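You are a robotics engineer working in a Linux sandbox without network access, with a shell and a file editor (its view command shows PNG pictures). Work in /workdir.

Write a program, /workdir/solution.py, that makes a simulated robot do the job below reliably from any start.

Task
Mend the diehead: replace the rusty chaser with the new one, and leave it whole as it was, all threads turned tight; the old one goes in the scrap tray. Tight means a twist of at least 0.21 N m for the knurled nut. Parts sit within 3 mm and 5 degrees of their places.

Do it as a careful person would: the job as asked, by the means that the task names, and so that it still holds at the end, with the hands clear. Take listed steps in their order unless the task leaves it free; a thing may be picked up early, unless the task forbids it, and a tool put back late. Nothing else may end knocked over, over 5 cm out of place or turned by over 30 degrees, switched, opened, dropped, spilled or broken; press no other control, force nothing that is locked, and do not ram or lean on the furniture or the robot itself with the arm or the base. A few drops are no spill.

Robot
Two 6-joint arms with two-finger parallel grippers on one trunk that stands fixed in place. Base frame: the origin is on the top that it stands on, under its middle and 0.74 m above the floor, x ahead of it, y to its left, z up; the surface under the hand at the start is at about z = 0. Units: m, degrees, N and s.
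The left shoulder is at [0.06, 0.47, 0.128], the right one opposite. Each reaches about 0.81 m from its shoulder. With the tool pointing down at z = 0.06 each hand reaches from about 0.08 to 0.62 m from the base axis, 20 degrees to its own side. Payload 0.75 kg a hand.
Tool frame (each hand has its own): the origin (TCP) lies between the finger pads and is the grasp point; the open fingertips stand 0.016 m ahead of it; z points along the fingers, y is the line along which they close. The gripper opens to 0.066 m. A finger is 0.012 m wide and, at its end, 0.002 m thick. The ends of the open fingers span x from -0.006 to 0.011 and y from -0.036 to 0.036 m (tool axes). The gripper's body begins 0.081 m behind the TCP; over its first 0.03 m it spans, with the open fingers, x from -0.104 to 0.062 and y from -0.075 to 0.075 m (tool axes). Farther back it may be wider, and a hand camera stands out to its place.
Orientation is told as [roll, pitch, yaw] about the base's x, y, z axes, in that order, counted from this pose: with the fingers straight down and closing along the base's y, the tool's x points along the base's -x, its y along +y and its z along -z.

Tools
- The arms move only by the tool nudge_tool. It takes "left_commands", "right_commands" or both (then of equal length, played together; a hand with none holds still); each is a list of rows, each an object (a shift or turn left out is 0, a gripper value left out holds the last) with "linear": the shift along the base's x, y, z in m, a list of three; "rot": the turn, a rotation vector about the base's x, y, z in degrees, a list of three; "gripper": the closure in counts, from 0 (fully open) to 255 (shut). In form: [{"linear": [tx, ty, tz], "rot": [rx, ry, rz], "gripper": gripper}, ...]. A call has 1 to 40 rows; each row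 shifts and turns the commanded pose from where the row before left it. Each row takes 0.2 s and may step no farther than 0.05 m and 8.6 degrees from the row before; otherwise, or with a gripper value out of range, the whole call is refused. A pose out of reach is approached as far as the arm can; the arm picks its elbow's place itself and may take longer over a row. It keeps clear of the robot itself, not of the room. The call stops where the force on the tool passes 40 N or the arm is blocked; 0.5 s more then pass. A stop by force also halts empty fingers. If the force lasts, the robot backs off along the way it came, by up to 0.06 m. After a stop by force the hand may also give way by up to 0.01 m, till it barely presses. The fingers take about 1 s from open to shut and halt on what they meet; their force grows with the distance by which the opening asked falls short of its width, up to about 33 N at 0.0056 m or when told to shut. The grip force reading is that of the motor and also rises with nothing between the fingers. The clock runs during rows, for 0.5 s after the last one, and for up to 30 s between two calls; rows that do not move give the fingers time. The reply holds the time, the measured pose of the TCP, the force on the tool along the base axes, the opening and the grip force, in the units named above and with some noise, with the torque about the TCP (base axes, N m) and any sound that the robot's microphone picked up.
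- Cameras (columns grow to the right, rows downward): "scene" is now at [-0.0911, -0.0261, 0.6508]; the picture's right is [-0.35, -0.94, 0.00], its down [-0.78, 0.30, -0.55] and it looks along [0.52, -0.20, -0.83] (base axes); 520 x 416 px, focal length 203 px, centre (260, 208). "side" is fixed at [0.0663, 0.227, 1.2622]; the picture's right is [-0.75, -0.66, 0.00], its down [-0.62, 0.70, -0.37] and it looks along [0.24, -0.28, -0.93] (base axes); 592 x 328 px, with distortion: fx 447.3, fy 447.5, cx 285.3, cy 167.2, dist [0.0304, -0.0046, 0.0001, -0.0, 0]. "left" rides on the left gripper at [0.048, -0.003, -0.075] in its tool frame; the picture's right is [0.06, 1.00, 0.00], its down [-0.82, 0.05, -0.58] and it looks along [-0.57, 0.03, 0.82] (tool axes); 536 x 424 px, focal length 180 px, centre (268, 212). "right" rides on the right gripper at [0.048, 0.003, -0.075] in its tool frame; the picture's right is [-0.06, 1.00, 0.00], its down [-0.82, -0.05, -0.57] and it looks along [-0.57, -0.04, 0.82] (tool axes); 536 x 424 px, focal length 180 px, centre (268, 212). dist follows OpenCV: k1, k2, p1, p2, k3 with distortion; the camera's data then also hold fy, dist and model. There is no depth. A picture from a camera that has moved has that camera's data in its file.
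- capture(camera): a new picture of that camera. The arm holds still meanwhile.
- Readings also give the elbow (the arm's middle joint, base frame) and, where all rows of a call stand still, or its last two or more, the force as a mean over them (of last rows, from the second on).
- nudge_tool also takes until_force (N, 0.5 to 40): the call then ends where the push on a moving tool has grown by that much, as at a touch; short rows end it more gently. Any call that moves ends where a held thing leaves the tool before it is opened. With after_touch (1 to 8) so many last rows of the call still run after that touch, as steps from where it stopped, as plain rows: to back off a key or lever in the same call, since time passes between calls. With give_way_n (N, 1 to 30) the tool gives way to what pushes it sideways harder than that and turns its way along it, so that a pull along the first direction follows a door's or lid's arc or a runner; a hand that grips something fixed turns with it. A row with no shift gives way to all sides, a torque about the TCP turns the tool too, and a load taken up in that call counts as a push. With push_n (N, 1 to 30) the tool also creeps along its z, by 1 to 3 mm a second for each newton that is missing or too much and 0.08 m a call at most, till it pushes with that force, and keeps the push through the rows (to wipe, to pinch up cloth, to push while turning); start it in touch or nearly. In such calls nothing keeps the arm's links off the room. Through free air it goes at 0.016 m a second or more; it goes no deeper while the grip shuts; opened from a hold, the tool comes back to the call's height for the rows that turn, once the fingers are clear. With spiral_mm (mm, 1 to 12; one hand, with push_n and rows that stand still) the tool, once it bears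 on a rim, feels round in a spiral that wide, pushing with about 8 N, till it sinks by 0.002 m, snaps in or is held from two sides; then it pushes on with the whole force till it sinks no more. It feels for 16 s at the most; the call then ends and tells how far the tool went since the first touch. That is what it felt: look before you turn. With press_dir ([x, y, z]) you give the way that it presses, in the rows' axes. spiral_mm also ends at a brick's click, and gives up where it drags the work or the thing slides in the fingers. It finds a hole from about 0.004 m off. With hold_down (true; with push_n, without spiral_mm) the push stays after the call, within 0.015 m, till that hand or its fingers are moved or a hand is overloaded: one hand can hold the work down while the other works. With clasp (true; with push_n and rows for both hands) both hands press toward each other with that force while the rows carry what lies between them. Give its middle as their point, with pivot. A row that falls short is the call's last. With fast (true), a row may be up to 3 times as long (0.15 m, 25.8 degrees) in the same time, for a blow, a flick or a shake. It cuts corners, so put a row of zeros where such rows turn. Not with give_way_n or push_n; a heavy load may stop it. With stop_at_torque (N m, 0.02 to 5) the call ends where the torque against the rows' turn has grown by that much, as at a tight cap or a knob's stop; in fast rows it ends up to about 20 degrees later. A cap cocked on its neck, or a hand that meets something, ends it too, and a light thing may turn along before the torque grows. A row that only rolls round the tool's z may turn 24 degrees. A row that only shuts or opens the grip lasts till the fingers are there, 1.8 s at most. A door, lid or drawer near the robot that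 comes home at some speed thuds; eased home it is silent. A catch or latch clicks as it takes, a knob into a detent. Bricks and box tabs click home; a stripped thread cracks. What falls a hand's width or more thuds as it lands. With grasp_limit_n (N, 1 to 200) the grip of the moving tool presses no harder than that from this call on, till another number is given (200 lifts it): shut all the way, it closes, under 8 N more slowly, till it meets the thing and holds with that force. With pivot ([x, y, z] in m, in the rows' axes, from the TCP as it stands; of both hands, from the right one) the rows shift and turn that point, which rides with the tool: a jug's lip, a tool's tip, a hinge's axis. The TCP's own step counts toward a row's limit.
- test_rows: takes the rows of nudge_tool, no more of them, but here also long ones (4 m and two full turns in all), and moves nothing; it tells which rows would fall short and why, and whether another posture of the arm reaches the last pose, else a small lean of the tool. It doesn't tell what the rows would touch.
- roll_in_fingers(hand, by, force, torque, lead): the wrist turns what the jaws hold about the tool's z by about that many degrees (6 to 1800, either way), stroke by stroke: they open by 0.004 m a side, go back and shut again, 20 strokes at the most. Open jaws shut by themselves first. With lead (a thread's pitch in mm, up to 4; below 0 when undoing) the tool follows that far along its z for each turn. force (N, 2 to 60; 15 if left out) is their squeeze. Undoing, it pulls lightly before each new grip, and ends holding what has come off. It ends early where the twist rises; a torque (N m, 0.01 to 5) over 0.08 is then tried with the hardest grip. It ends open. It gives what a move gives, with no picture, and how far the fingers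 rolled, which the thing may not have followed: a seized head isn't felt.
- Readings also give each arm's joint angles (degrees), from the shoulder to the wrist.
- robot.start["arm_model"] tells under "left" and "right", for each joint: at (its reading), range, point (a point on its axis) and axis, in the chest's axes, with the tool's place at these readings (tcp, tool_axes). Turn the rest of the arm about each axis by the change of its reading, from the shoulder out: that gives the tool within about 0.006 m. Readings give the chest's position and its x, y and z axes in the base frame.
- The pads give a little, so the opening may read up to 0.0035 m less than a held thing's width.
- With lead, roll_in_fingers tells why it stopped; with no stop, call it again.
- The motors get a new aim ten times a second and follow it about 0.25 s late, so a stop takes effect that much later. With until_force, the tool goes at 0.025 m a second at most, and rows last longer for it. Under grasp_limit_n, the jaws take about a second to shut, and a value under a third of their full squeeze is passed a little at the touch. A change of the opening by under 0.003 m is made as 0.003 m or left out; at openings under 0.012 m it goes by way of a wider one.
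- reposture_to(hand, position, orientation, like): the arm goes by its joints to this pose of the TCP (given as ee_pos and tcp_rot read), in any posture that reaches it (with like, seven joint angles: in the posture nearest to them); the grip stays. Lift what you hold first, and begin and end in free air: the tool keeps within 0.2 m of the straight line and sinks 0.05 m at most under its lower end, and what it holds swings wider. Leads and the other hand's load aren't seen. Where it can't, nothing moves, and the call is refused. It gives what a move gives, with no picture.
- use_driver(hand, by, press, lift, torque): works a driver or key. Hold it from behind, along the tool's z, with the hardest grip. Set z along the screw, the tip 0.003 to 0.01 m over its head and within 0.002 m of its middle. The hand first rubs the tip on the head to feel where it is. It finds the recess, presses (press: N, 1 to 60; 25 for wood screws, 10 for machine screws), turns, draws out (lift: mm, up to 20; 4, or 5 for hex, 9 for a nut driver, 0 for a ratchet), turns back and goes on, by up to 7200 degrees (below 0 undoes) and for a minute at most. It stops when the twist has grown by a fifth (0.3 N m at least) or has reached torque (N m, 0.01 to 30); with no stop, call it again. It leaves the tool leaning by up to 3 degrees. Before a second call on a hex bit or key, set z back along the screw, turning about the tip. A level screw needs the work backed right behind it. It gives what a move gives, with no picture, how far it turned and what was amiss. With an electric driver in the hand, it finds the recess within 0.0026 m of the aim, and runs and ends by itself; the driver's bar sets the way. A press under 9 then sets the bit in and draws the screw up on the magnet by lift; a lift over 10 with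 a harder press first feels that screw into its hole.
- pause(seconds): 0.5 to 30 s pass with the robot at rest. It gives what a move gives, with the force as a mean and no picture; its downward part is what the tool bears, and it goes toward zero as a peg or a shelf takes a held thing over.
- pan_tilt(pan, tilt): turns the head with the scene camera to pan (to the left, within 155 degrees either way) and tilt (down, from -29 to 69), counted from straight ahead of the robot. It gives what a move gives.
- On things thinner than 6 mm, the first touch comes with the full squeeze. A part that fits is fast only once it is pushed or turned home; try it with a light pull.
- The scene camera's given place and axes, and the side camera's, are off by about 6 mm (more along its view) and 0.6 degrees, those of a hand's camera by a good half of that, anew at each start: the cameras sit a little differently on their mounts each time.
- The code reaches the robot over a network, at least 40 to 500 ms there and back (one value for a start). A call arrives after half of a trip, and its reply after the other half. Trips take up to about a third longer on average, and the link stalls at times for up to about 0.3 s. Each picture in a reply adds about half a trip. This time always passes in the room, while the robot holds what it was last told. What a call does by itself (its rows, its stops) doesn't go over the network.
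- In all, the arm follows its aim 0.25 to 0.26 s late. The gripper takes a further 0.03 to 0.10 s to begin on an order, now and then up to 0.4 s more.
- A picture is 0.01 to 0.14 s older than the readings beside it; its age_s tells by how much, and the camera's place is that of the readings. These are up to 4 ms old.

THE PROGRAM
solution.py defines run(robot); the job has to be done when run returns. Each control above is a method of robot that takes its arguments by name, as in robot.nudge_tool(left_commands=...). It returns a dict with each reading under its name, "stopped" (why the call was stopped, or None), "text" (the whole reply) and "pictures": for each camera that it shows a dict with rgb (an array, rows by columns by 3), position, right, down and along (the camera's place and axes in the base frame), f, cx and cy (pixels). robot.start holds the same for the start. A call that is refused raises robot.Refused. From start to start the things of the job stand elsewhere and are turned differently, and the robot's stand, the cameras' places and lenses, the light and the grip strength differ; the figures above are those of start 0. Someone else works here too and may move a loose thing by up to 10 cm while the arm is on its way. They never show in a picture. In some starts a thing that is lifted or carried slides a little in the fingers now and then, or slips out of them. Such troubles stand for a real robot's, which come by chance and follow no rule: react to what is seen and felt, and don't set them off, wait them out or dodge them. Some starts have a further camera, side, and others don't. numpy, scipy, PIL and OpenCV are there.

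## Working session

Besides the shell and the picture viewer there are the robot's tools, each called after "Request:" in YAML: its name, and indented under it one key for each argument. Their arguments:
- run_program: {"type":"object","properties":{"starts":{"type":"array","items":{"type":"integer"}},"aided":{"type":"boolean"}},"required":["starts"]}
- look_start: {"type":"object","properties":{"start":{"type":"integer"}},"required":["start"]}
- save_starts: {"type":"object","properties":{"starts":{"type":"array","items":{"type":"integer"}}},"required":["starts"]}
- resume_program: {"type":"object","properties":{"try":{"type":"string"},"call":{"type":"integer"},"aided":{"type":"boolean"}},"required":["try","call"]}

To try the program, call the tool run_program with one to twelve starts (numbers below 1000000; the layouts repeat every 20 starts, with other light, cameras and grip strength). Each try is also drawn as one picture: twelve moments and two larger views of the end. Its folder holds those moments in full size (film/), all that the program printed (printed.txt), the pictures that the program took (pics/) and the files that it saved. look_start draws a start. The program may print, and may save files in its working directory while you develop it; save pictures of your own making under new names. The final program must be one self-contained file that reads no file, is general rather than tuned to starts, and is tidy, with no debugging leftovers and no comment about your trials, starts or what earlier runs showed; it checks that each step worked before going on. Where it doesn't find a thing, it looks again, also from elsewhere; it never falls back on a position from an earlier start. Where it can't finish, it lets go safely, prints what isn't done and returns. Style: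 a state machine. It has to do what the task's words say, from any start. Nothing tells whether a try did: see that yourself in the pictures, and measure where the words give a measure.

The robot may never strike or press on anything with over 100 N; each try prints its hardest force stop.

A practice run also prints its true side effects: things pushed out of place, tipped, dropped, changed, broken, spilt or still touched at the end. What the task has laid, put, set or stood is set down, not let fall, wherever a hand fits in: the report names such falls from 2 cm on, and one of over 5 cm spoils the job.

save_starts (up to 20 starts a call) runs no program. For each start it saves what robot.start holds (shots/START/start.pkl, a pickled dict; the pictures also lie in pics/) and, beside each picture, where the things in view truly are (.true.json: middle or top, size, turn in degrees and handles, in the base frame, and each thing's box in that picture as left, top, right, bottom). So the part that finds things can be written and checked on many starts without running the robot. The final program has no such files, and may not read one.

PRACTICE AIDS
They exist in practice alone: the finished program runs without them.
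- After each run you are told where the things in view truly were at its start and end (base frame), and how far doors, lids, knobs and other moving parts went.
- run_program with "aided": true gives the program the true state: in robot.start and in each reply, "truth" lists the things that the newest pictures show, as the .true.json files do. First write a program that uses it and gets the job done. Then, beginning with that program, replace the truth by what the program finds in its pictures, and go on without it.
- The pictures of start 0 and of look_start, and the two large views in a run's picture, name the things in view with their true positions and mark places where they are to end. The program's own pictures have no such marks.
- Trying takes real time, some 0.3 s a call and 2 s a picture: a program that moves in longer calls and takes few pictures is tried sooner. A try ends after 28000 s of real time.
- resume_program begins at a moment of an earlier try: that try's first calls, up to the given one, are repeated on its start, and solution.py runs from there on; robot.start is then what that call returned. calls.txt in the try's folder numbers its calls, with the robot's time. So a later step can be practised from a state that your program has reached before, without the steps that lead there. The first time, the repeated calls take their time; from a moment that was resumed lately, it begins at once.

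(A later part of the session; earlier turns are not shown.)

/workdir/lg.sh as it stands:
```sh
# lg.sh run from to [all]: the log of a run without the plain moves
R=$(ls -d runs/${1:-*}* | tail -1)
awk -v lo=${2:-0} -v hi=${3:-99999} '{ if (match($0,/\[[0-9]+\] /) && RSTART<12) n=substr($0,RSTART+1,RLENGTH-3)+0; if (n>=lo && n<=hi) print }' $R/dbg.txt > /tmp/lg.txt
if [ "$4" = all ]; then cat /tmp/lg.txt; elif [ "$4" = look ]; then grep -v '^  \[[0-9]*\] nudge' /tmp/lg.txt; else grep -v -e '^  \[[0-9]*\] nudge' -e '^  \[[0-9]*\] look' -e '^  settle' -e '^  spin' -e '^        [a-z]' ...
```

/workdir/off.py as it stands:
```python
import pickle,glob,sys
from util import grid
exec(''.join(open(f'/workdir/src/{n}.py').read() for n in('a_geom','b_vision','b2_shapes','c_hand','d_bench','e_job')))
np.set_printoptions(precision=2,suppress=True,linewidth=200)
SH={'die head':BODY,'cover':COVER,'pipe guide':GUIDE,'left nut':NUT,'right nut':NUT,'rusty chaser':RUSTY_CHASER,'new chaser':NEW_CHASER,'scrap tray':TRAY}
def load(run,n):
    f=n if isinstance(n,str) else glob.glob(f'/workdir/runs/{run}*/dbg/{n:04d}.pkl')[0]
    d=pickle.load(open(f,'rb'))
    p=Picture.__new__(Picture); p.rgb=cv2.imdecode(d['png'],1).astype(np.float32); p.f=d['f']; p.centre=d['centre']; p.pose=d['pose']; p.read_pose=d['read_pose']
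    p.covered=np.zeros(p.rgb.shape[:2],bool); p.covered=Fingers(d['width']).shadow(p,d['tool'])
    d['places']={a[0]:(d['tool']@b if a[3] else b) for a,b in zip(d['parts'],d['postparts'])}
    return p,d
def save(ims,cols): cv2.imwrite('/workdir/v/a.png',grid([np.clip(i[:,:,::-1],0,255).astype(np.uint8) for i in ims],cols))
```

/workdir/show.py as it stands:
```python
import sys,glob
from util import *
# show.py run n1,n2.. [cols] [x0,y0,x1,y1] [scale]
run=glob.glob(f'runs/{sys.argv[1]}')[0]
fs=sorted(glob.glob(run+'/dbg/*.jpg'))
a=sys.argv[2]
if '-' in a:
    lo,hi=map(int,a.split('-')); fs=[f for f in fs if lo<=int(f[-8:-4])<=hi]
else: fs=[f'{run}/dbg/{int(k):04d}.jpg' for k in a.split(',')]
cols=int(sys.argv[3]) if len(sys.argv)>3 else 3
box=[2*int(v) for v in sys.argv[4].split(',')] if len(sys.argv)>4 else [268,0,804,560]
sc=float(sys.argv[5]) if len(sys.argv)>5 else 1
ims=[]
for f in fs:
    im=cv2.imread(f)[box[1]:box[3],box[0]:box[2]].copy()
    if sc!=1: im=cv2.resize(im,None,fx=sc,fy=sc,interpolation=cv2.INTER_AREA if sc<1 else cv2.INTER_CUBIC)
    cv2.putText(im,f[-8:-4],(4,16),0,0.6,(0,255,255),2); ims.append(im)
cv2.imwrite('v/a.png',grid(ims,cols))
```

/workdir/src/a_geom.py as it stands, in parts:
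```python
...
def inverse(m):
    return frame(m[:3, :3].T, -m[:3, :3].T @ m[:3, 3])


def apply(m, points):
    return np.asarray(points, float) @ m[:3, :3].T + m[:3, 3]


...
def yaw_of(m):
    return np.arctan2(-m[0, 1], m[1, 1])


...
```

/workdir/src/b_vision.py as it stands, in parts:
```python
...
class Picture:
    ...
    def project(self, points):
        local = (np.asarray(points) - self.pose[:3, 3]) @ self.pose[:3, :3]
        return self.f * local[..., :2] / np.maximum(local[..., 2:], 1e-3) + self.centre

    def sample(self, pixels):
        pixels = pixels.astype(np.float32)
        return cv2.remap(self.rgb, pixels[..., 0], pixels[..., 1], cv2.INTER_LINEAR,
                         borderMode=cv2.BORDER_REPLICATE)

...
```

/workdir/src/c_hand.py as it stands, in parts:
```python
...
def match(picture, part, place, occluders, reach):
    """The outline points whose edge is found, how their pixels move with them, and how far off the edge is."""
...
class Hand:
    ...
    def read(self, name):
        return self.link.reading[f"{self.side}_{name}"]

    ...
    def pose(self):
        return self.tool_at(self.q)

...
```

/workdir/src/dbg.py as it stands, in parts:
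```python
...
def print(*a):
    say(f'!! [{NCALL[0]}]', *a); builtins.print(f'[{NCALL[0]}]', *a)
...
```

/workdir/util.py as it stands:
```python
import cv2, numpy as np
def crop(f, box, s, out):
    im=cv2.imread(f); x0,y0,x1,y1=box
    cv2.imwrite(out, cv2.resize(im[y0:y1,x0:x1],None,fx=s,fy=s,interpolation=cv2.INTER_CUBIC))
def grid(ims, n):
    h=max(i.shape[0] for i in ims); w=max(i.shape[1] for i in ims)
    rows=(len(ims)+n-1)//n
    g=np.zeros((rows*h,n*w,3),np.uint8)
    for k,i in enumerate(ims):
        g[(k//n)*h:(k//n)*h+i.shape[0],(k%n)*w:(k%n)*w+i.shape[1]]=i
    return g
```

View /workdir/v/a.png

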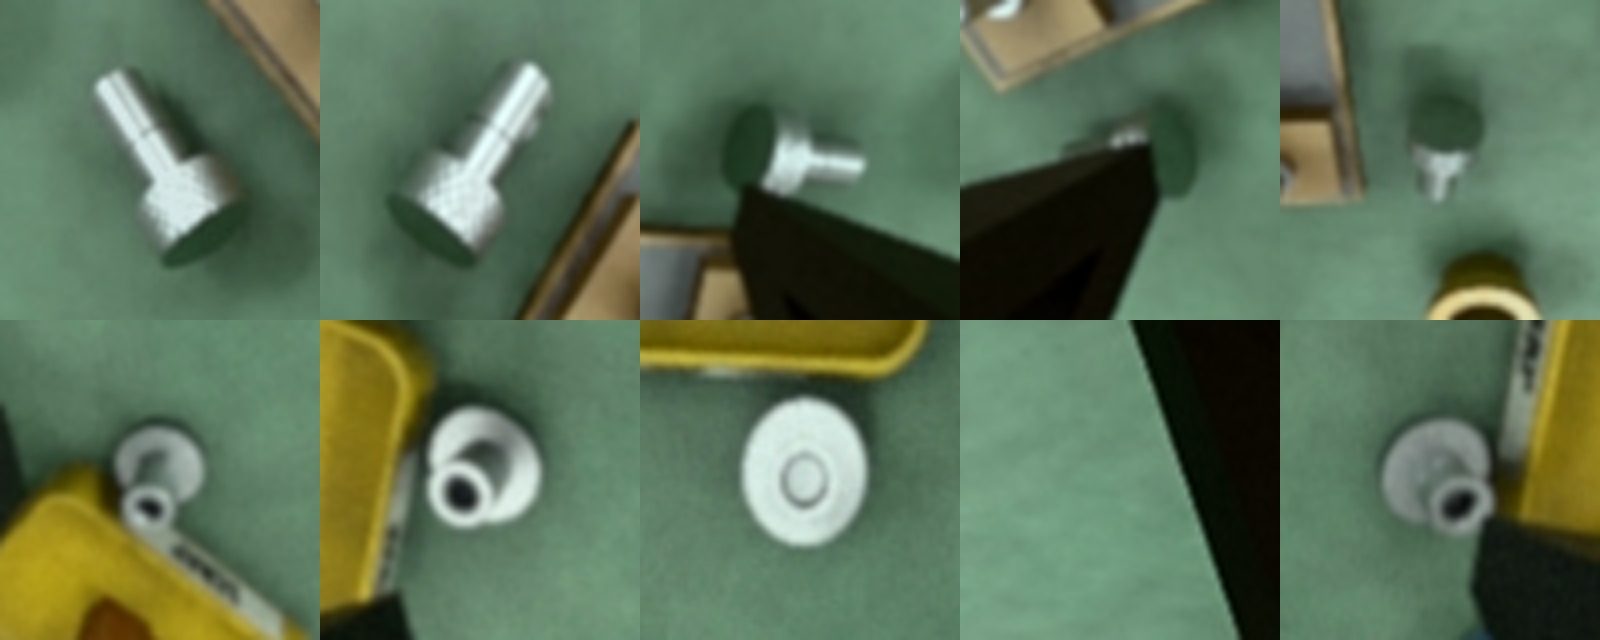

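```bash
cd /workdir && for r in 2 3 4 6 9 10 11 12 13 14 1 7; do echo "s$r: $(grep end_shine runs/024_start$r/dbg.txt | awk '{printf "%s%s ", $2, substr($4,1,5)}' | cut -c1-200)"; done; grep -h -B3 "STOP.*force" runs/024_start2/dbg.txt | cut -c1-170; W=170 sh lg.sh 024_start14 326 357 all
```

```text
s2: [302]53.56 [308]56.36 [336]44.54 [336]None [365]49.69 [370]49.22 [398]47.96 [398]None [427]42.88 [427]None [455]49.51 [460]54.38 [488]46.89 [488]None [517]42.57 [517]None [545]49.25 [550]50.42 [578]44
s3: [301]58.50 [306]59.55 [337]61.69 [342]68.67 [369]63.29 [374]83.48 
s4: [342]66.68 [347]22.08 
s6: [324]65.35 [329]71.76 [360]54.43 [365]76.43 
s9: [293]47.67 [298]88.01 
s10: [282]181.3 [287]32.36 
s11: [294]62.85 [299]16.40 
s12: [321]78.48 [327]30.41 
s13: [288]48.41 [293]79.38 
s14: [311]168.5 [316]18.86 
s1: [322]28.42 [327]88.31 
s7: [353]67.80 [358]23.26 
  [265] nudge 5  t=649.4 r [0.1463, -0.2755, 0.0311] [2.0, 0.1, 89.9] F[0.4, 0.5, -2.6] M[-0.05, 0.03, 0.03] w=0.0526 g=33.0
  settle 0 [-0.1  0.3  0.4] [0.1 0.1 0.2]
  [266] nudge 7  t=652.0 r [0.1469, -0.275, 0.0219] [1.5, 0.1, 89.6] F[0.1, -0.7, 4.7] M[0.12, 0.64, 0.03] w=0.0526 g=33.1
  STOP [266] stopped in row 7 (right hand): the force on the tool passed its limit at 40 N (the readings are from after the stop); the commanded pose is now the measured 
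  [326] nudge 8  t=672.7 l [0.3351, 0.1189, 0.0597] [0.0, -1.7, 158.1] F[-0.3, -0.1, -2.9] M[-0.09, -0.07, 0.01] w=0.0133 g=33.1
  [327] look l [-23. 133.  60.] d [-0.1  0.   0. ] [0. 0. 0.] diehe:36/37 newch:20/45
       held new chaser slide [-0.   0.1 -0.3] [-0.  -0.2 -0. ] | err [-0.  1.  0.] Tyaw -21.0 Ttilt 0
  [328] nudge 4  t=674.5 l [0.3339, 0.1199, 0.122] [0.1, -1.8, 157.9] F[0.3, 0.4, -3.9] M[-0.09, -0.03, 0.0] w=0.0133 g=32.8
  [329] nudge 23  t=679.9 l [0.3383, 0.0068, 0.1208] [0.1, 1.9, -46.0] F[-3.7, 6.5, -3.0] M[-0.07, -0.08, 0.0] w=0.0133 g=33.1
  [330] nudge 3  t=681.2 l [0.3367, 0.0067, 0.0892] [-0.6, 2.2, -46.0] F[5.0, -7.3, -0.6] M[0.1, -0.01, -0.02] w=0.0133 g=33.1
  [331] look l [-22.  19.  90.] d [-0.1 -0.4  0.2] [-0.  0.  0.] diehe:61/66 newch:39/49
       held new chaser slide [-1.8 -0.1 -2.6] [ 0.  -4.3 -0.1] | err [ 1. -1.  3.] Tyaw 135.0 Ttilt 0
  [332] nudge 4  t=683.0 l [0.3384, 0.0092, 0.0862] [-0.9, 4.8, -46.4] F[-3.6, 5.7, -1.0] M[-0.04, -0.05, 0.01] w=0.0133 g=33.3
  [333] look l [-20.  22.  86.] d [ 0.1 -0.1  0.1] [ 0.  0. -0.] diehe:59/62 newch:35/50
       held new chaser slide [-0.8 -0.1 -0.8] [-0.  -1.8  0.2] | err [ 1. -1.  4.] Tyaw 135.0 Ttilt 3
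  [334] nudge 3  t=684.7 l [0.3368, 0.0086, 0.081] [-0.8, 7.8, -46.0] F[-4.6, 6.1, -2.6] M[-0.05, -0.05, 0.0] w=0.0133 g=33.1
  [335] nudge 2  t=685.9 l [0.3386, 0.0072, 0.0807] [-0.9, 7.2, -46.0] F[-2.3, 2.1, -2.1] M[-0.09, -0.01, 0.03] w=0.0133 g=33.4
  [336] nudge 2  t=687.0 l [0.3379, 0.0093, 0.0811] [-0.7, 7.8, -46.0] F[-1.8, 4.2, -2.5] M[-0.03, -0.1, 0.0] w=0.0133 g=33.1
  [337] nudge 2  t=688.0 l [0.3381, 0.0087, 0.0809] [-0.8, 7.6, -46.0] F[-2.1, 3.1, -2.2] M[0.07, -0.01, -0.03] w=0.0133 g=32.9
  settle 3 [0.2 0.4 0. ] [0.2 0.2 0.2]
  [338] nudge 9  t=690.5 l [0.3384, 0.0082, 0.0784] [-0.7, 8.0, -46.0] F[-2.9, 5.0, 8.1] M[0.26, 0.16, 0.0] w=0.0133 g=32.9
  * [338] dip [-22.4  22.6  47.5][-4.5  4.5][-2.9, 5.0, 8.1]
  [339] nudge 31  t=697.5 l [0.3386, 0.0082, 0.0758] [-0.9, 8.0, -46.2] F[1.0, -1.7, 7.8] M[-0.07, 0.03, 0.03] w=0.0133 g=32.5
  * [339] wiggle [-22.3  22.6  44.9][-4.7  4.4][1.0, -1.7, 7.8]
  [340] nudge 31  t=704.4 l [0.3395, 0.0072, 0.0743] [-0.9, 8.0, -46.2] F[-0.2, 1.5, 4.2] M[-0.09, -0.06, 0.01] w=0.0133 g=32.8
  * [340] wiggle [-21.4  21.6  43.4][-4.6  4.4][-0.2, 1.5, 4.2]
  [341] nudge 14  t=708.0 l [0.3397, 0.0072, 0.0702] [-1.1, 5.6, -46.0] F[5.1, -7.0, 14.4] M[0.26, 0.2, -0.03] w=0.0133 g=32.7
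  [342] nudge 14  t=711.5 l [0.3384, 0.0079, 0.0689] [-1.3, 5.3, -46.0] F[5.7, -6.8, 14.5] M[0.3, 0.14, -0.03] w=0.0133 g=32.7
  [343] nudge 14  t=715.0 l [0.3381, 0.0092, 0.0696] [-1.1, 5.5, -46.1] F[6.3, -7.3, 14.6] M[0.29, 0.17, 0.01] w=0.0133 g=33.2
  * let_go new chaser [ 2.1 -1.5  8.8] [-1.9 -1.3 -0. ] [6.3, -7.3, 14.6]
  [344] nudge 1  t=715.9 l [0.3382, 0.0085, 0.0689] [-1.2, 5.3, -46.1] F[2.5, -4.3, -0.1] M[0.06, 0.06, 0.01] w=0.0133 g=32.8
  [345] nudge 1  t=717.5 l [0.3384, 0.0086, 0.0683] [-1.2, 5.3, -46.1] F[-1.4, 0.7, 0.0] M[-0.03, -0.07, -0.04] w=0.0261 g=0.1
  [346] nudge 7  t=719.6 l [0.3383, 0.0085, 0.0964] [-1.2, 5.3, -46.3] F[0.4, -0.6, -2.2] M[-0.05, -0.05, 0.01] w=0.0261 g=0.1
  [347] look l [-20.  21.  96.] d [-0.2  0.1 -0.2] [ 0.1  0.  -0. ] diehe:60/64 newch:35/100
        new chaser [-23.8  24.2  35.4] [0.1 0.2] yaw 135.2 | err [ 2. -2.  0.] Tyaw 135.0 Ttilt 58
  * [347] sits new chaser False
!! [347] fit_new_chaser: the new chaser doesn't sit right
CK 347 fit_new_chaser t=719.6 cpu=19
  [348] nudge 3  t=721.3 l [0.3381, 0.0088, 0.1443] [-1.2, 5.2, -46.5] F[-4.0, 5.6, -2.3] M[-0.01, -0.07, -0.02] w=0.0261 g=0.2
  [349] nudge 3  t=722.6 l [0.3193, 0.0353, 0.135] [-0.7, 1.9, -59.6] F[3.7, -5.7, 1.2] M[0.07, 0.1, 0.02] w=0.0661 g=0.1
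  [350] look l [-39.  48. 136.] d [ 0.8 -0.3  0.5] [-0.  -0.1  0. ] diehe:51/57 newch:25/100
        new chaser [-25.4  24.6  15.9] [ 0.3 -0.4] yaw 134.2 | err [  1.  -2. -19.] Tyaw 135.0 Ttilt 58
  * [350] sits new chaser False
  [351] nudge 3  t=724.4 l [0.3351, 0.0102, 0.1427] [-0.7, 1.8, -47.5] F[-3.3, 5.4, -1.8] M[-0.04, -0.08, 0.02] w=0.0261 g=0.1
  [352] nudge 4  t=725.9 l [0.3354, 0.0091, 0.0853] [-0.6, 1.8, -46.6] F[0.3, -0.9, 0.7] M[0.03, 0.05, -0.01] w=0.0261 g=0.1
  [353] look l [-23.  21.  87.] d [-0.4 -0.6  1. ] [0.1 0.1 0. ] diehe:56/61 newch:50/100
  [354] nudge 2  t=727.3 l [0.3344, 0.0109, 0.0749] [-0.4, 2.5, -46.6] F[0.1, -0.4, 0.6] M[0.07, 0.06, 0.01] w=0.0261 g=0.0
  settle 1 [-1.1  0.7  0.6] [0.4 0.2 0.3]
  [355] nudge 6  t=729.2 l [0.3356, 0.0106, 0.0613] [-0.6, 1.9, -47.1] F[-5.1, 8.3, 19.1] M[0.14, 0.24, -0.01] w=0.0261 g=0.1
  [356] look l [-23.  22.  63.] d [ 0.2 -0.4  0.6] [0.1 0.1 0. ] diehe:52/56 newch:42/100
!! [356] fit_new_chaser: the new chaser isn't where it was
CK 356 fit_new_chaser t=729.2 cpu=19
  [357] nudge 4  t=731.1 l [0.336, 0.0111, 0.1157] [-0.3, 2.8, -47.3] F[-1.3, 2.2, -1.5] M[-0.09, -0.04, 0.03] w=0.0261 g=0.0
```

```bash
cd /workdir && cat > t8.py <<'E'
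from off import *
import re
ims=[]
for s in (2,3,6,9,13,4,11,1):
  run=f'024_start{s}'
  ns=[int(m) for m in re.findall(r'\* \[(\d+)\] end_shine \d',open(f'runs/{run}/dbg.txt').read())][:2]
  for n in ns:
    p,d=load(run,n-1)
    pl=d['places']['new chaser']
    t=[t for t in d['truth'] if t['name']=='new chaser'][0]
    eye=apply(inverse(pl),p.pose[:3,3]); sx=np.sign(eye[0])
    u=p.project(apply(pl,(sx*0.012,0,0.02)))
    im=cv2.getRectSubPix(p.rgb,(64,64),(float(u[0]),float(u[1])))
    im=255*(np.clip(im,0,255)/255)**0.6
    im=cv2.resize(im,None,fx=3,fy=3,interpolation=cv2.INTER_CUBIC)
    teeth=np.cos(np.radians(t['yaw'])-yaw_of(pl)-yaw_of(d['origin']))*sx<0
    cv2.putText(im,f'{s} {"T" if teeth else "-"}',(2,14),0,0.5,(255,255,0),1)
    ims.append(im)
print(eye)
save(ims,8)
E
python3 t8.py; python3 show.py '024_start14' 327,331,333,347 4 168,90,368,290; cp v/a.png v/b.png; python3 t8.py
```

```text
[ 0.07 -0.    0.18]
[ 0.07 -0.    0.18]
```

View /workdir/v/a.png

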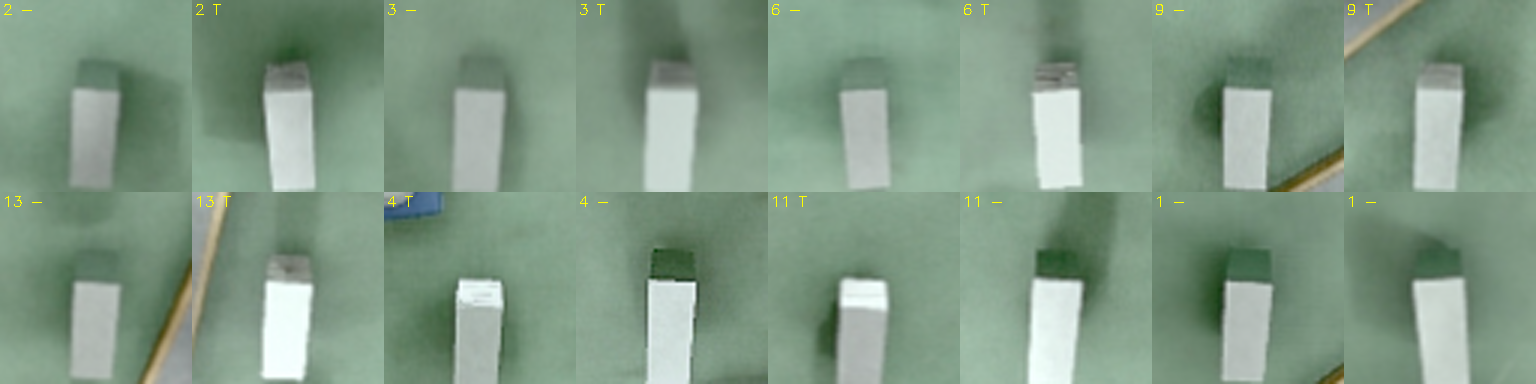

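View /workdir/v/b.png

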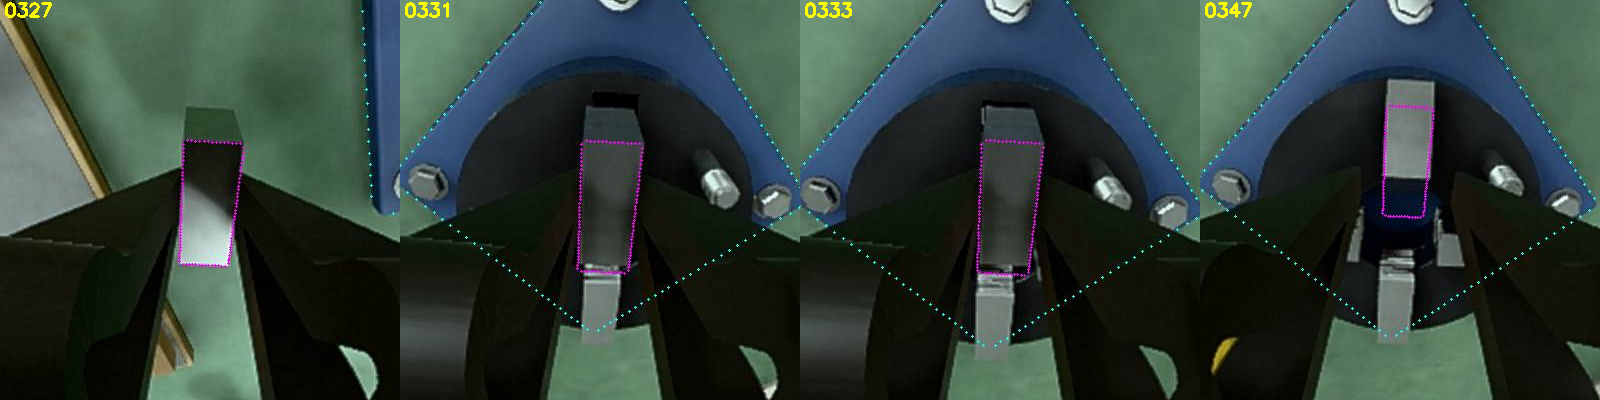

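```bash
cd /workdir && sed -i "s#f=n if isinstance(n,str) else glob.glob(f'/workdir/runs/{run}\*/dbg/{n:04d}.pkl')\[0\]#f=n if isinstance(n,str) else f'/workdir/runs/{run}/dbg/{n:04d}.pkl'#" off.py && sed -i 's#R=$(ls -d runs/${1:-\*}\* | tail -1)#R=runs/$1#' lg.sh && cat > t8.py <<'E'
from off import *
import re,os
for run in sorted(glob.glob('runs/02[34]_*')):
  run=run[5:]
  ns=[int(m) for m in re.findall(r'\* \[(\d+)\] end_shine \d',open(f'runs/{run}/dbg.txt').read())]
  out={True:[],False:[]}
  for n in ns:
    p,d=load(run,n-1)
    pl=d['places']['new chaser']
    t=[t for t in d['truth'] if t['name']=='new chaser'][0]
    eye=apply(inverse(pl),p.pose[:3,3]); sx=np.sign(eye[0])
    y, z = np.meshgrid(np.linspace(-0.004, 0.004, 9), np.linspace(0.008, 0.025, 12))
    face = apply(pl, np.dstack([np.full_like(y, sx*0.018), y, z]))
    r,g,b=p.sample(p.project(face)).mean((0,1))
    teeth=np.cos(np.radians(t['yaw'])-yaw_of(pl)-yaw_of(d['origin']))*sx<0
    out[bool(teeth)].append(round(float(1-(r+b)/(2*g)),2))
  print(run,'teeth',out[True][:8],'plain',out[False][:8])
for t in d['truth']: print(t['name'],t.get('size'))
E
python3 t8.py | head -40
```

```text
023_start0 teeth [0.26] plain [0.21]
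023_start17 teeth [] plain []
023_start7 teeth [] plain []
023_start8 teeth [0.3] plain [0.51]
024_start1 teeth [0.08] plain [0.47]
024_start10 teeth [0.05] plain [0.46]
024_start11 teeth [0.29] plain [0.58]
024_start12 teeth [0.25] plain [0.45]
024_start13 teeth [0.11] plain [0.31]
024_start14 teeth [0.06] plain [0.58]
024_start2 teeth [0.13, 0.14, 0.13, 0.13, 0.14, 0.13, 0.13] plain [0.3, 0.33, 0.3, 0.34, 0.33, 0.3, 0.34, 0.34]
024_start3 teeth [0.11, 0.12, 0.1] plain [0.25, 0.27, 0.27]
024_start4 teeth [0.29] plain [0.51]
024_start6 teeth [0.1, 0.11] plain [0.26, 0.28]
024_start7 teeth [0.28] plain [0.52]
024_start9 teeth [0.1] plain [0.34]
chaser [0.036, 0.014, 0.03]
chaser [0.036, 0.014, 0.03]
new chaser [0.036, 0.014, 0.03]
chaser [0.036, 0.014, 0.03]
die head cover [0.115, 0.116, 0.021]
pipe guide [0.05, 0.05, 0.028]
knurled nut [0.029, 0.029, 0.04]
knurled nut [0.029, 0.029, 0.04]
rusty chaser [0.036, 0.014, 0.03]
scrap tray [0.124, 0.094]
stop rod [0.026, 0.026, 0.086]
sun gear spindle [0.034, 0.034, 0.088]
taper shank [0.024, 0.024, 0.072]
blue ringed tap [0.021, 0.021, 0.118]
red ringed tap [0.014, 0.014, 0.098]
planet pin [0.016, 0.016, 0.044]
```

```bash
cd /workdir && cat > t8.py <<'E'
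from off import *
import re
ims=[]
for run in ('023_start0','023_start8','024_start12','024_start1'):
  ns=[int(m) for m in re.findall(r'\* \[(\d+)\] end_shine \d',open(f'runs/{run}/dbg.txt').read())][:2]
  for n in ns:
    p,d=load(run,n-1)
    pl=d['places']['new chaser']
    t=[t for t in d['truth'] if t['name']=='new chaser'][0]
    eye=apply(inverse(pl),p.pose[:3,3]); sx=np.sign(eye[0])
    u=p.project(apply(pl,(sx*0.012,0,0.02)))
    im=cv2.getRectSubPix(p.rgb,(64,64),(float(u[0]),float(u[1])))
    im=cv2.resize(im,None,fx=3,fy=3,interpolation=cv2.INTER_CUBIC)
    teeth=np.cos(np.radians(t['yaw'])-yaw_of(pl)-yaw_of(d['origin']))*sx<0
    cv2.putText(im,f'{run[-2:]} {"T" if teeth else "-"}',(2,14),0,0.5,(255,255,0),1)
    y, z = np.meshgrid(np.linspace(-0.004, 0.004, 9), np.linspace(0.008, 0.025, 12))
    face = apply(pl, np.dstack([np.full_like(y, sx*0.018), y, z]))
    print(run,teeth,p.sample(p.project(face)).mean((0,1)))
    ims.append(im)
save(ims,8)
E
python3 t8.py
```

```text
023_start0 True [ 75.19 105.26  81.48]
023_start0 False [10.57 27.8  33.35]
023_start8 True [49.69 81.29 63.8 ]
023_start8 False [12.46 42.83 29.86]
024_start12 True [ 74.27 102.74  80.73]
024_start12 False [27.06 53.72 32.15]
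024_start1 False [26.11 55.44 32.44]
024_start1 True [87.61 95.89 88.78]
```

View /workdir/v/a.png

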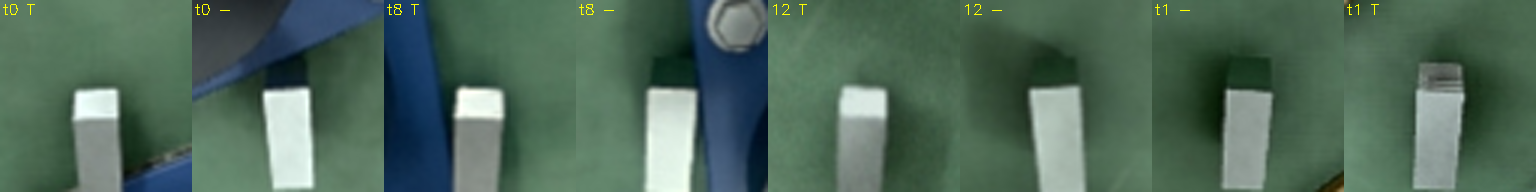

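```bash
cd /workdir && for r in 1 3 4 6 9 10 11 12 13; do echo "s$r: $(awk '/CK .* fit_nuts/{on=1} on&&/  spin/{split($2,a,"/"); if (a[2]>0) printf "%s:%s ", a[1], $NF}' runs/024_start$r/dbg.txt | sed 's/28[0-9]://g' | cut -c1-330)"; done; grep -h '>>' runs/024_*/dbg.txt | cut -c1-90 | sed 's/[0-9.]\+/N/g' | sort | uniq -c | sort -rn | head
```

```text
s1: 0.05 0.05 0.07 0.03 0.03 0.03 0.01 161:-0.12 1:0.14 4:0.20 3:0.17 4:0.23 4:0.25 3:0.29 3:0.29 4:0.33 3:0.42 4:0.40 3:0.44 
s3: 0.04 0.03 0.01 0.02 0.03 0.03 0.02 155:-0.15 2:0.15 3:0.20 3:0.27 4:0.25 3:0.30 3:0.33 4:0.36 3:0.42 0.04 0.01 0.06 0.02 0.02 0.03 0.02 111:-0.10 2:0.16 4:0.13 3:0.19 4:0.19 3:0.18 4:0.19 4:0.20 3:0.19 4:0.25 3:0.26 4:0.26 3:0.32 4:0.29 3:0.33 4:0.33 3:0.33 3:0.33 4:0.38 3:0.42 
s4: 0.05 0.02 0.05 0.04 -0.01 0.05 0.04 149:-0.18 1:0.16 4:0.14 3:0.20 3:0.21 4:0.26 3:0.29 4:0.33 3:0.35 3:0.33 3:0.38 3:0.41 4:0.46 0.09 0.01 0.08 0.03 0.07 0.07 0.04 120:-0.15 2:0.13 4:0.18 4:0.14 3:0.14 4:0.21 4:0.19 4:0.18 3:0.22 3:0.23 3:0.23 4:0.23 3:0.25 3:0.31 3:0.32 4:0.33 3:0.31 4:0.35 3:0.36 4:0.39 5:0.28 3:0.29 3:0.37 3
s6: 0.07 0.07 0.03 0.06 0.03 0.02 0.09 154:-0.16 1:0.17 4:0.17 3:0.18 3:0.27 4:0.31 3:0.33 3:0.34 3:0.38 4:0.43 0.04 0.04 0.02 0.02 0.01 0.06 0.08 119:-0.16 2:0.14 3:0.15 3:0.11 4:0.17 3:0.18 4:0.15 4:0.18 3:0.21 3:0.19 3:0.23 4:0.26 3:0.25 3:0.32 4:0.36 3:0.36 4:0.36 3:0.34 4:0.38 3:0.37 4:0.37 4:0.33 4:0.35 4:0.32 3:0.37 3:0.45 
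s9: -0.00 0.05 -0.03 0.07 0.03 0.02 0.07 148:-0.13 2:0.18 3:0.17 3:0.18 4:0.18 4:0.26 3:0.25 3:0.30 3:0.32 3:0.35 3:0.41 3:0.44 0.07 0.03 0.03 0.06 0.08 0.05 0.03 129:-0.15 2:0.18 3:0.17 4:0.15 3:0.17 4:0.16 3:0.19 4:0.21 3:0.23 4:0.26 4:0.24 3:0.21 4:0.26 4:0.26 3:0.27 4:0.32 3:0.31 4:0.33 3:0.33 3:0.35 4:0.40 4:0.40 4:0.43 
s10: 0.07 0.02 0.05 0.05 0.02 0.05 0.02 146:-0.14 2:0.11 3:0.16 4:0.15 3:0.19 3:0.23 4:0.28 3:0.27 4:0.29 3:0.33 4:0.39 3:0.38 3:0.41 4:0.42 3:0.46 0.05 0.07 0.05 0.06 0.01 0.05 0.02 114:-0.15 1:0.15 4:0.15 4:0.15 3:0.18 4:0.19 3:0.17 4:0.24 4:0.21 3:0.21 3:0.26 4:0.27 3:0.26 4:0.29 3:0.33 4:0.31 3:0.35 4:0.37 3:0.38 4:0.43 
s11: 0.03 0.01 0.05 0.02 0.05 0.03 0.04 154:-0.08 2:0.15 3:0.19 3:0.14 3:0.25 3:0.29 4:0.30 3:0.30 4:0.42 3:0.40 3:0.45 0.05 0.05 0.03 0.06 0.09 0.02 0.02 121:-0.10 2:0.11 4:0.14 3:0.13 3:0.13 3:0.17 3:0.18 3:0.18 4:0.22 3:0.20 4:0.18 3:0.21 4:0.25 3:0.25 3:0.23 3:0.26 3:0.28 4:0.26 4:0.34 3:0.31 4:0.33 3:0.39 4:0.41 3:0.43 
s12: 0.02 0.01 0.03 0.06 0.03 0.05 0.03 258:-0.13 1:0.09 4:0.10 3:0.18 4:0.19 3:0.18 3:0.25 3:0.23 3:0.25 3:0.35 3:0.32 3:-0.37 -1:0.17 3:0.34 3:0.42 0.01 0.04 0.05 0.03 0.01 0.02 0.02 115:-0.11 1:0.07 3:0.13 3:0.16 3:0.18 4:0.14 4:0.15 4:0.21 3:0.18 4:0.20 4:0.20 3:0.26 3:0.26 4:0.30 3:0.28 4:0.31 3:0.31 4:0.35 4:0.45 
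s13: 0.04 0.03 0.04 0.03 0.02 0.04 0.02 149:-0.19 1:0.17 3:0.13 3:0.19 4:0.22 3:0.23 3:0.26 3:0.28 4:0.35 3:0.38 3:0.42 0.05 0.06 0.05 0.04 0.03 -0.01 0.02 112:-0.14 1:0.13 4:0.09 3:0.13 4:0.15 3:0.19 3:0.16 4:0.17 3:0.22 4:0.20 3:0.23 4:0.26 3:0.22 3:0.27 3:0.29 4:0.32 3:0.31 4:0.31 3:0.32 4:0.32 3:0.38 3:0.39 4:0.41 4:0.43 
```

```bash
cd /workdir && python3 - <<'E'
import re,glob,numpy as np
from collections import defaultdict
D=defaultdict(list)
for f in sorted(glob.glob('runs/02[34]_*/dbg.txt')):
    L=open(f).read().split('\n')
    st=''
    for l in L:
        if l.startswith('CK'): st=l.split()[2]
        m=re.match(r'  \* let_go (.*?) \[(.*?)\] \[(.*?)\] \[(.*?)\]',l)
        if m:
            D[(st,m[1].split()[-1])].append([*map(float,m[2].split()),*map(float,m[3].split()),float(m[4].split(',')[2])])
np.set_printoptions(precision=1,suppress=True,linewidth=200)
for k,v in D.items():
    v=np.array(v); print(k,len(v),'z',v[:,2].min(),np.median(v[:,2]),v[:,2].max(),'xy',np.abs(v[:,:2]).max(),'rot',np.abs(v[:,3:6]).max(),'Fz',v[:,6].min(),np.median(v[:,6]),v[:,6].max())
E
grep -h "held.*slide" runs/02[34]_*/dbg.txt | sed 's/[][|]/ /g' | awk '{n=($3=="slide")?3:4; x=$(n+1); z=$(n+3); p=$(n+5); if (sqrt(x*x+z*z)>1.5 || p>1.7 || p<-1.7) print}' | tr -s ' ' | head -40
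```

```text
('remove_guide', 'guide') 15 z -1.6 -0.2 0.7 xy 0.0 rot 0.8 Fz 13.9 18.3 21.2
('remove_nuts', 'nut') 28 z -1.4 -0.1 1.8 xy 0.0 rot 0.7 Fz -0.1 19.75 29.9
('remove_cover', 'cover') 14 z -2.0 -1.05 1.2 xy 0.0 rot 0.6 Fz 4.7 18.45 24.0
('scrap_rusty_chaser', 'chaser') 17 z -1.4 0.0 1.3 xy 0.0 rot 0.7 Fz 7.7 15.2 19.4
('fit_new_chaser', 'chaser') 13 z -0.4 0.9 8.8 xy 2.1 rot 1.9 Fz 1.2 11.7 15.7
('fit_cover', 'cover') 12 z -0.3 0.2 0.8 xy 0.7 rot 0.8 Fz -2.2 8.9 12.7
('fit_guide', 'guide') 10 z -1.1 -0.05 0.5 xy 1.8 rot 0.5 Fz 4.1 11.899999999999999 12.9
('find_teeth', 'chaser') 20 z -1.5 -0.4 1.5 xy 0.0 rot 0.7 Fz 9.4 22.4 29.0
 held left nut slide -1.2 -0.1 0.7 -0. -2.1 -0. err 1. 0. -0. Tyaw 36.0 Ttilt 3
 held rusty chaser slide -3. -0. 0.8 -0. -6.3 -0.1 err -1. 1. -1. Tyaw 135.0 Ttilt 0
 held cover slide 1.4 -0.1 5.6 0. -0.2 -0.2 err -0. 0. 1. Tyaw -90.0 Ttilt 1
 held pipe guide slide 0.2 -0. -1.6 -0. 0.4 0. err -0. -0. 1. Tyaw -90.0 Ttilt 0
 held cover slide -0. 0. 5.5 0. -0.4 1. err -1. -1. 2. Tyaw -91.0 Ttilt 0
 held new chaser slide -1.8 -0. -2.5 0. -4.4 -0.2 err 0. -1. 4. Tyaw 135.0 Ttilt 0
 held new chaser slide -1.9 -0.1 -2.5 -0. -4.6 0. err 1. -1. 3. Tyaw 135.0 Ttilt 0
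 held cover slide 0.3 -0.1 -0. 0. -2.2 -0.2 err -0. -0. -0. Tyaw -90.0 Ttilt 2
 held rusty chaser slide -2.1 -0. 1.3 -0. -4.8 0.1 err -1. 1. -1. Tyaw 135.0 Ttilt 0
 held cover slide -0.1 0. 5.2 -0.1 -0.3 0.4 err -0. -0. -0. Tyaw -90.0 Ttilt 0
 held new chaser slide -4. 0.2 -0.7 0. -9.9 0. err 1. -1. 6. Tyaw 135.0 Ttilt 1
 held new chaser slide 4. -0.1 4.5 -0. 9. 0. err 0. 0. 1. Tyaw 135.0 Ttilt 10
 held rusty chaser slide -2.5 0.1 0.6 0. -5.3 -0.1 err -1. 0. -1. Tyaw 135.0 Ttilt 0
 held new chaser slide -1.9 -0.1 -3. -0. -4.4 0.1 err 0. -1. 3. Tyaw 135.0 Ttilt 0
 held new chaser slide 1.9 0.2 2.5 0. 4.1 0. err 1. -0. 1. Tyaw 135.0 Ttilt 4
 held rusty chaser slide -2.3 0. 0.3 0. -4.6 -0. err -1. -0. -1. Tyaw 135.0 Ttilt 0
 held new chaser slide -1.8 -0.1 -2.6 0. -4.3 -0.1 err 1. -1. 3. Tyaw 135.0 Ttilt 0
 held new chaser slide -0.8 -0.1 -0.8 -0. -1.8 0.2 err 1. -1. 4. Tyaw 135.0 Ttilt 3
 held rusty chaser slide -2.4 0. 0.9 -0. -5.1 -0. err -0. 1. -1. Tyaw 135.0 Ttilt 0
 held new chaser slide -1.6 -0. 0.2 -0. -4.9 -0.2 err -1. 1. -0. Tyaw 162.0 Ttilt 0
 held pipe guide slide -0.9 -0. 0.1 0. -1.8 0. err -1. 0. -0. Tyaw -90.0 Ttilt 2
 held cover slide -0. -0.1 2.4 -0.1 0.3 -0.2 err -0. 0. 0. Tyaw -89.0 Ttilt 1
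 held new chaser slide -1.5 -0. -2.8 0. -3.3 -0.1 err -0. -1. 3. Tyaw 135.0 Ttilt 0
 held new chaser slide 1.2 0.1 2.1 -0. 2.8 0.2 err -0. -1. 0. Tyaw 135.0 Ttilt 3
 held right nut slide 0.3 0. 2.3 -0. 0.4 0. err -0. -1. 0. Tyaw -7.0 Ttilt 0
 held pipe guide slide 0. -0. 1.9 0. -0.2 0. err 0. -0. -0. Tyaw -87.0 Ttilt 1
 held cover slide -1.8 0.1 0.9 -0.1 -6.1 0.3 err -0. 0. -0. Tyaw -89.0 Ttilt 6
 held rusty chaser slide -1.2 0. 3.6 0. -2.7 -0. err -1. -0. 0. Tyaw 163.0 Ttilt 1
 held right nut slide -2. -0.3 0.1 0. -3.5 0. err -0. 0. -0. Tyaw 31.0 Ttilt 4
 held new chaser slide -1.5 -0.1 -0.2 -0. -4.1 -0.1 err -0. -1. 4. Tyaw 135.0 Ttilt 1
 held right nut slide -0.3 -0.2 -1.7 0. -0.2 0. err 0. 0. 2. Tyaw 130.0 Ttilt 1
```

```bash
cd /workdir && for r in runs/02[34]_*; do echo "${r#runs/}: $(grep ' look ' $r/dbg.txt | grep newch | sed 's/.*look . \[\([^]]*\)\].*newch:\([0-9/]*\).*/\1 \2/' | awk '$3<80{printf "z%d:%s ", $3,$4}' | cut -c1-170)"; done; for r in runs/024_*; do echo "${r#runs/}: $(grep ' look ' $r/dbg.txt | grep -o 'leftn:[0-9/]*\|right:[0-9/]*' | awk -F'[:/]' '$3>15 && $2<0.7*$3{n++} END{print n+0, NR}')"; done | tr '\n' ' '
```

```text
023_start0: z69:100/100 z35:84/100 z62:20/46 
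023_start17: 
023_start7: 
023_start8: z71:100/100 z36:100/100 z59:36/51 
024_start1: z71:100/100 z34:100/100 z60:48/49 
024_start10: z72:100/100 z36:100/100 z60:46/47 
024_start11: z69:100/100 z35:98/100 z63:38/50 
024_start12: z70:100/100 z34:98/100 z57:35/49 
024_start13: z70:100/100 z35:100/100 z62:48/48 
024_start14: z71:100/100 z35:73/100 z60:20/45 z63:42/100 z64:48/100 z64:51/100 z64:47/100 z64:48/100 
024_start2: z70:100/100 z34:99/100 z60:37/46 z73:32/45 z64:98/100 z71:100/100 z35:85/100 z64:39/47 z76:32/47 z66:97/100 z69:96/100 z34:62/100 z63:32/47 z76:42/47 z62:100/100 z70:100/
024_start3: z70:100/100 z35:94/100 z61:43/52 z72:43/51 z68:100/100 z67:100/100 z36:88/100 z65:39/53 z76:49/54 z65:98/100 z71:100/100 z35:100/100 z61:46/53 
024_start4: z69:100/100 z36:98/100 z65:35/50 
024_start6: z70:100/100 z34:100/100 z62:48/49 z75:47/50 z62:100/100 z68:99/100 z37:99/100 z64:47/49 
024_start7: z69:100/100 z34:75/100 z61:25/44 
024_start9: z69:100/100 z35:99/100 z61:49/53 
024_start1: 0 110 024_start10: 0 125 024_start11: 0 131 024_start12: 1 131 024_start13: 1 127 024_start14: 0 84 024_start2: 0 82 024_start3: 1 125 024_start4: 0 150 024_start6: 0 155 024_start7: 1 97 024_start9: 1 127 
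```

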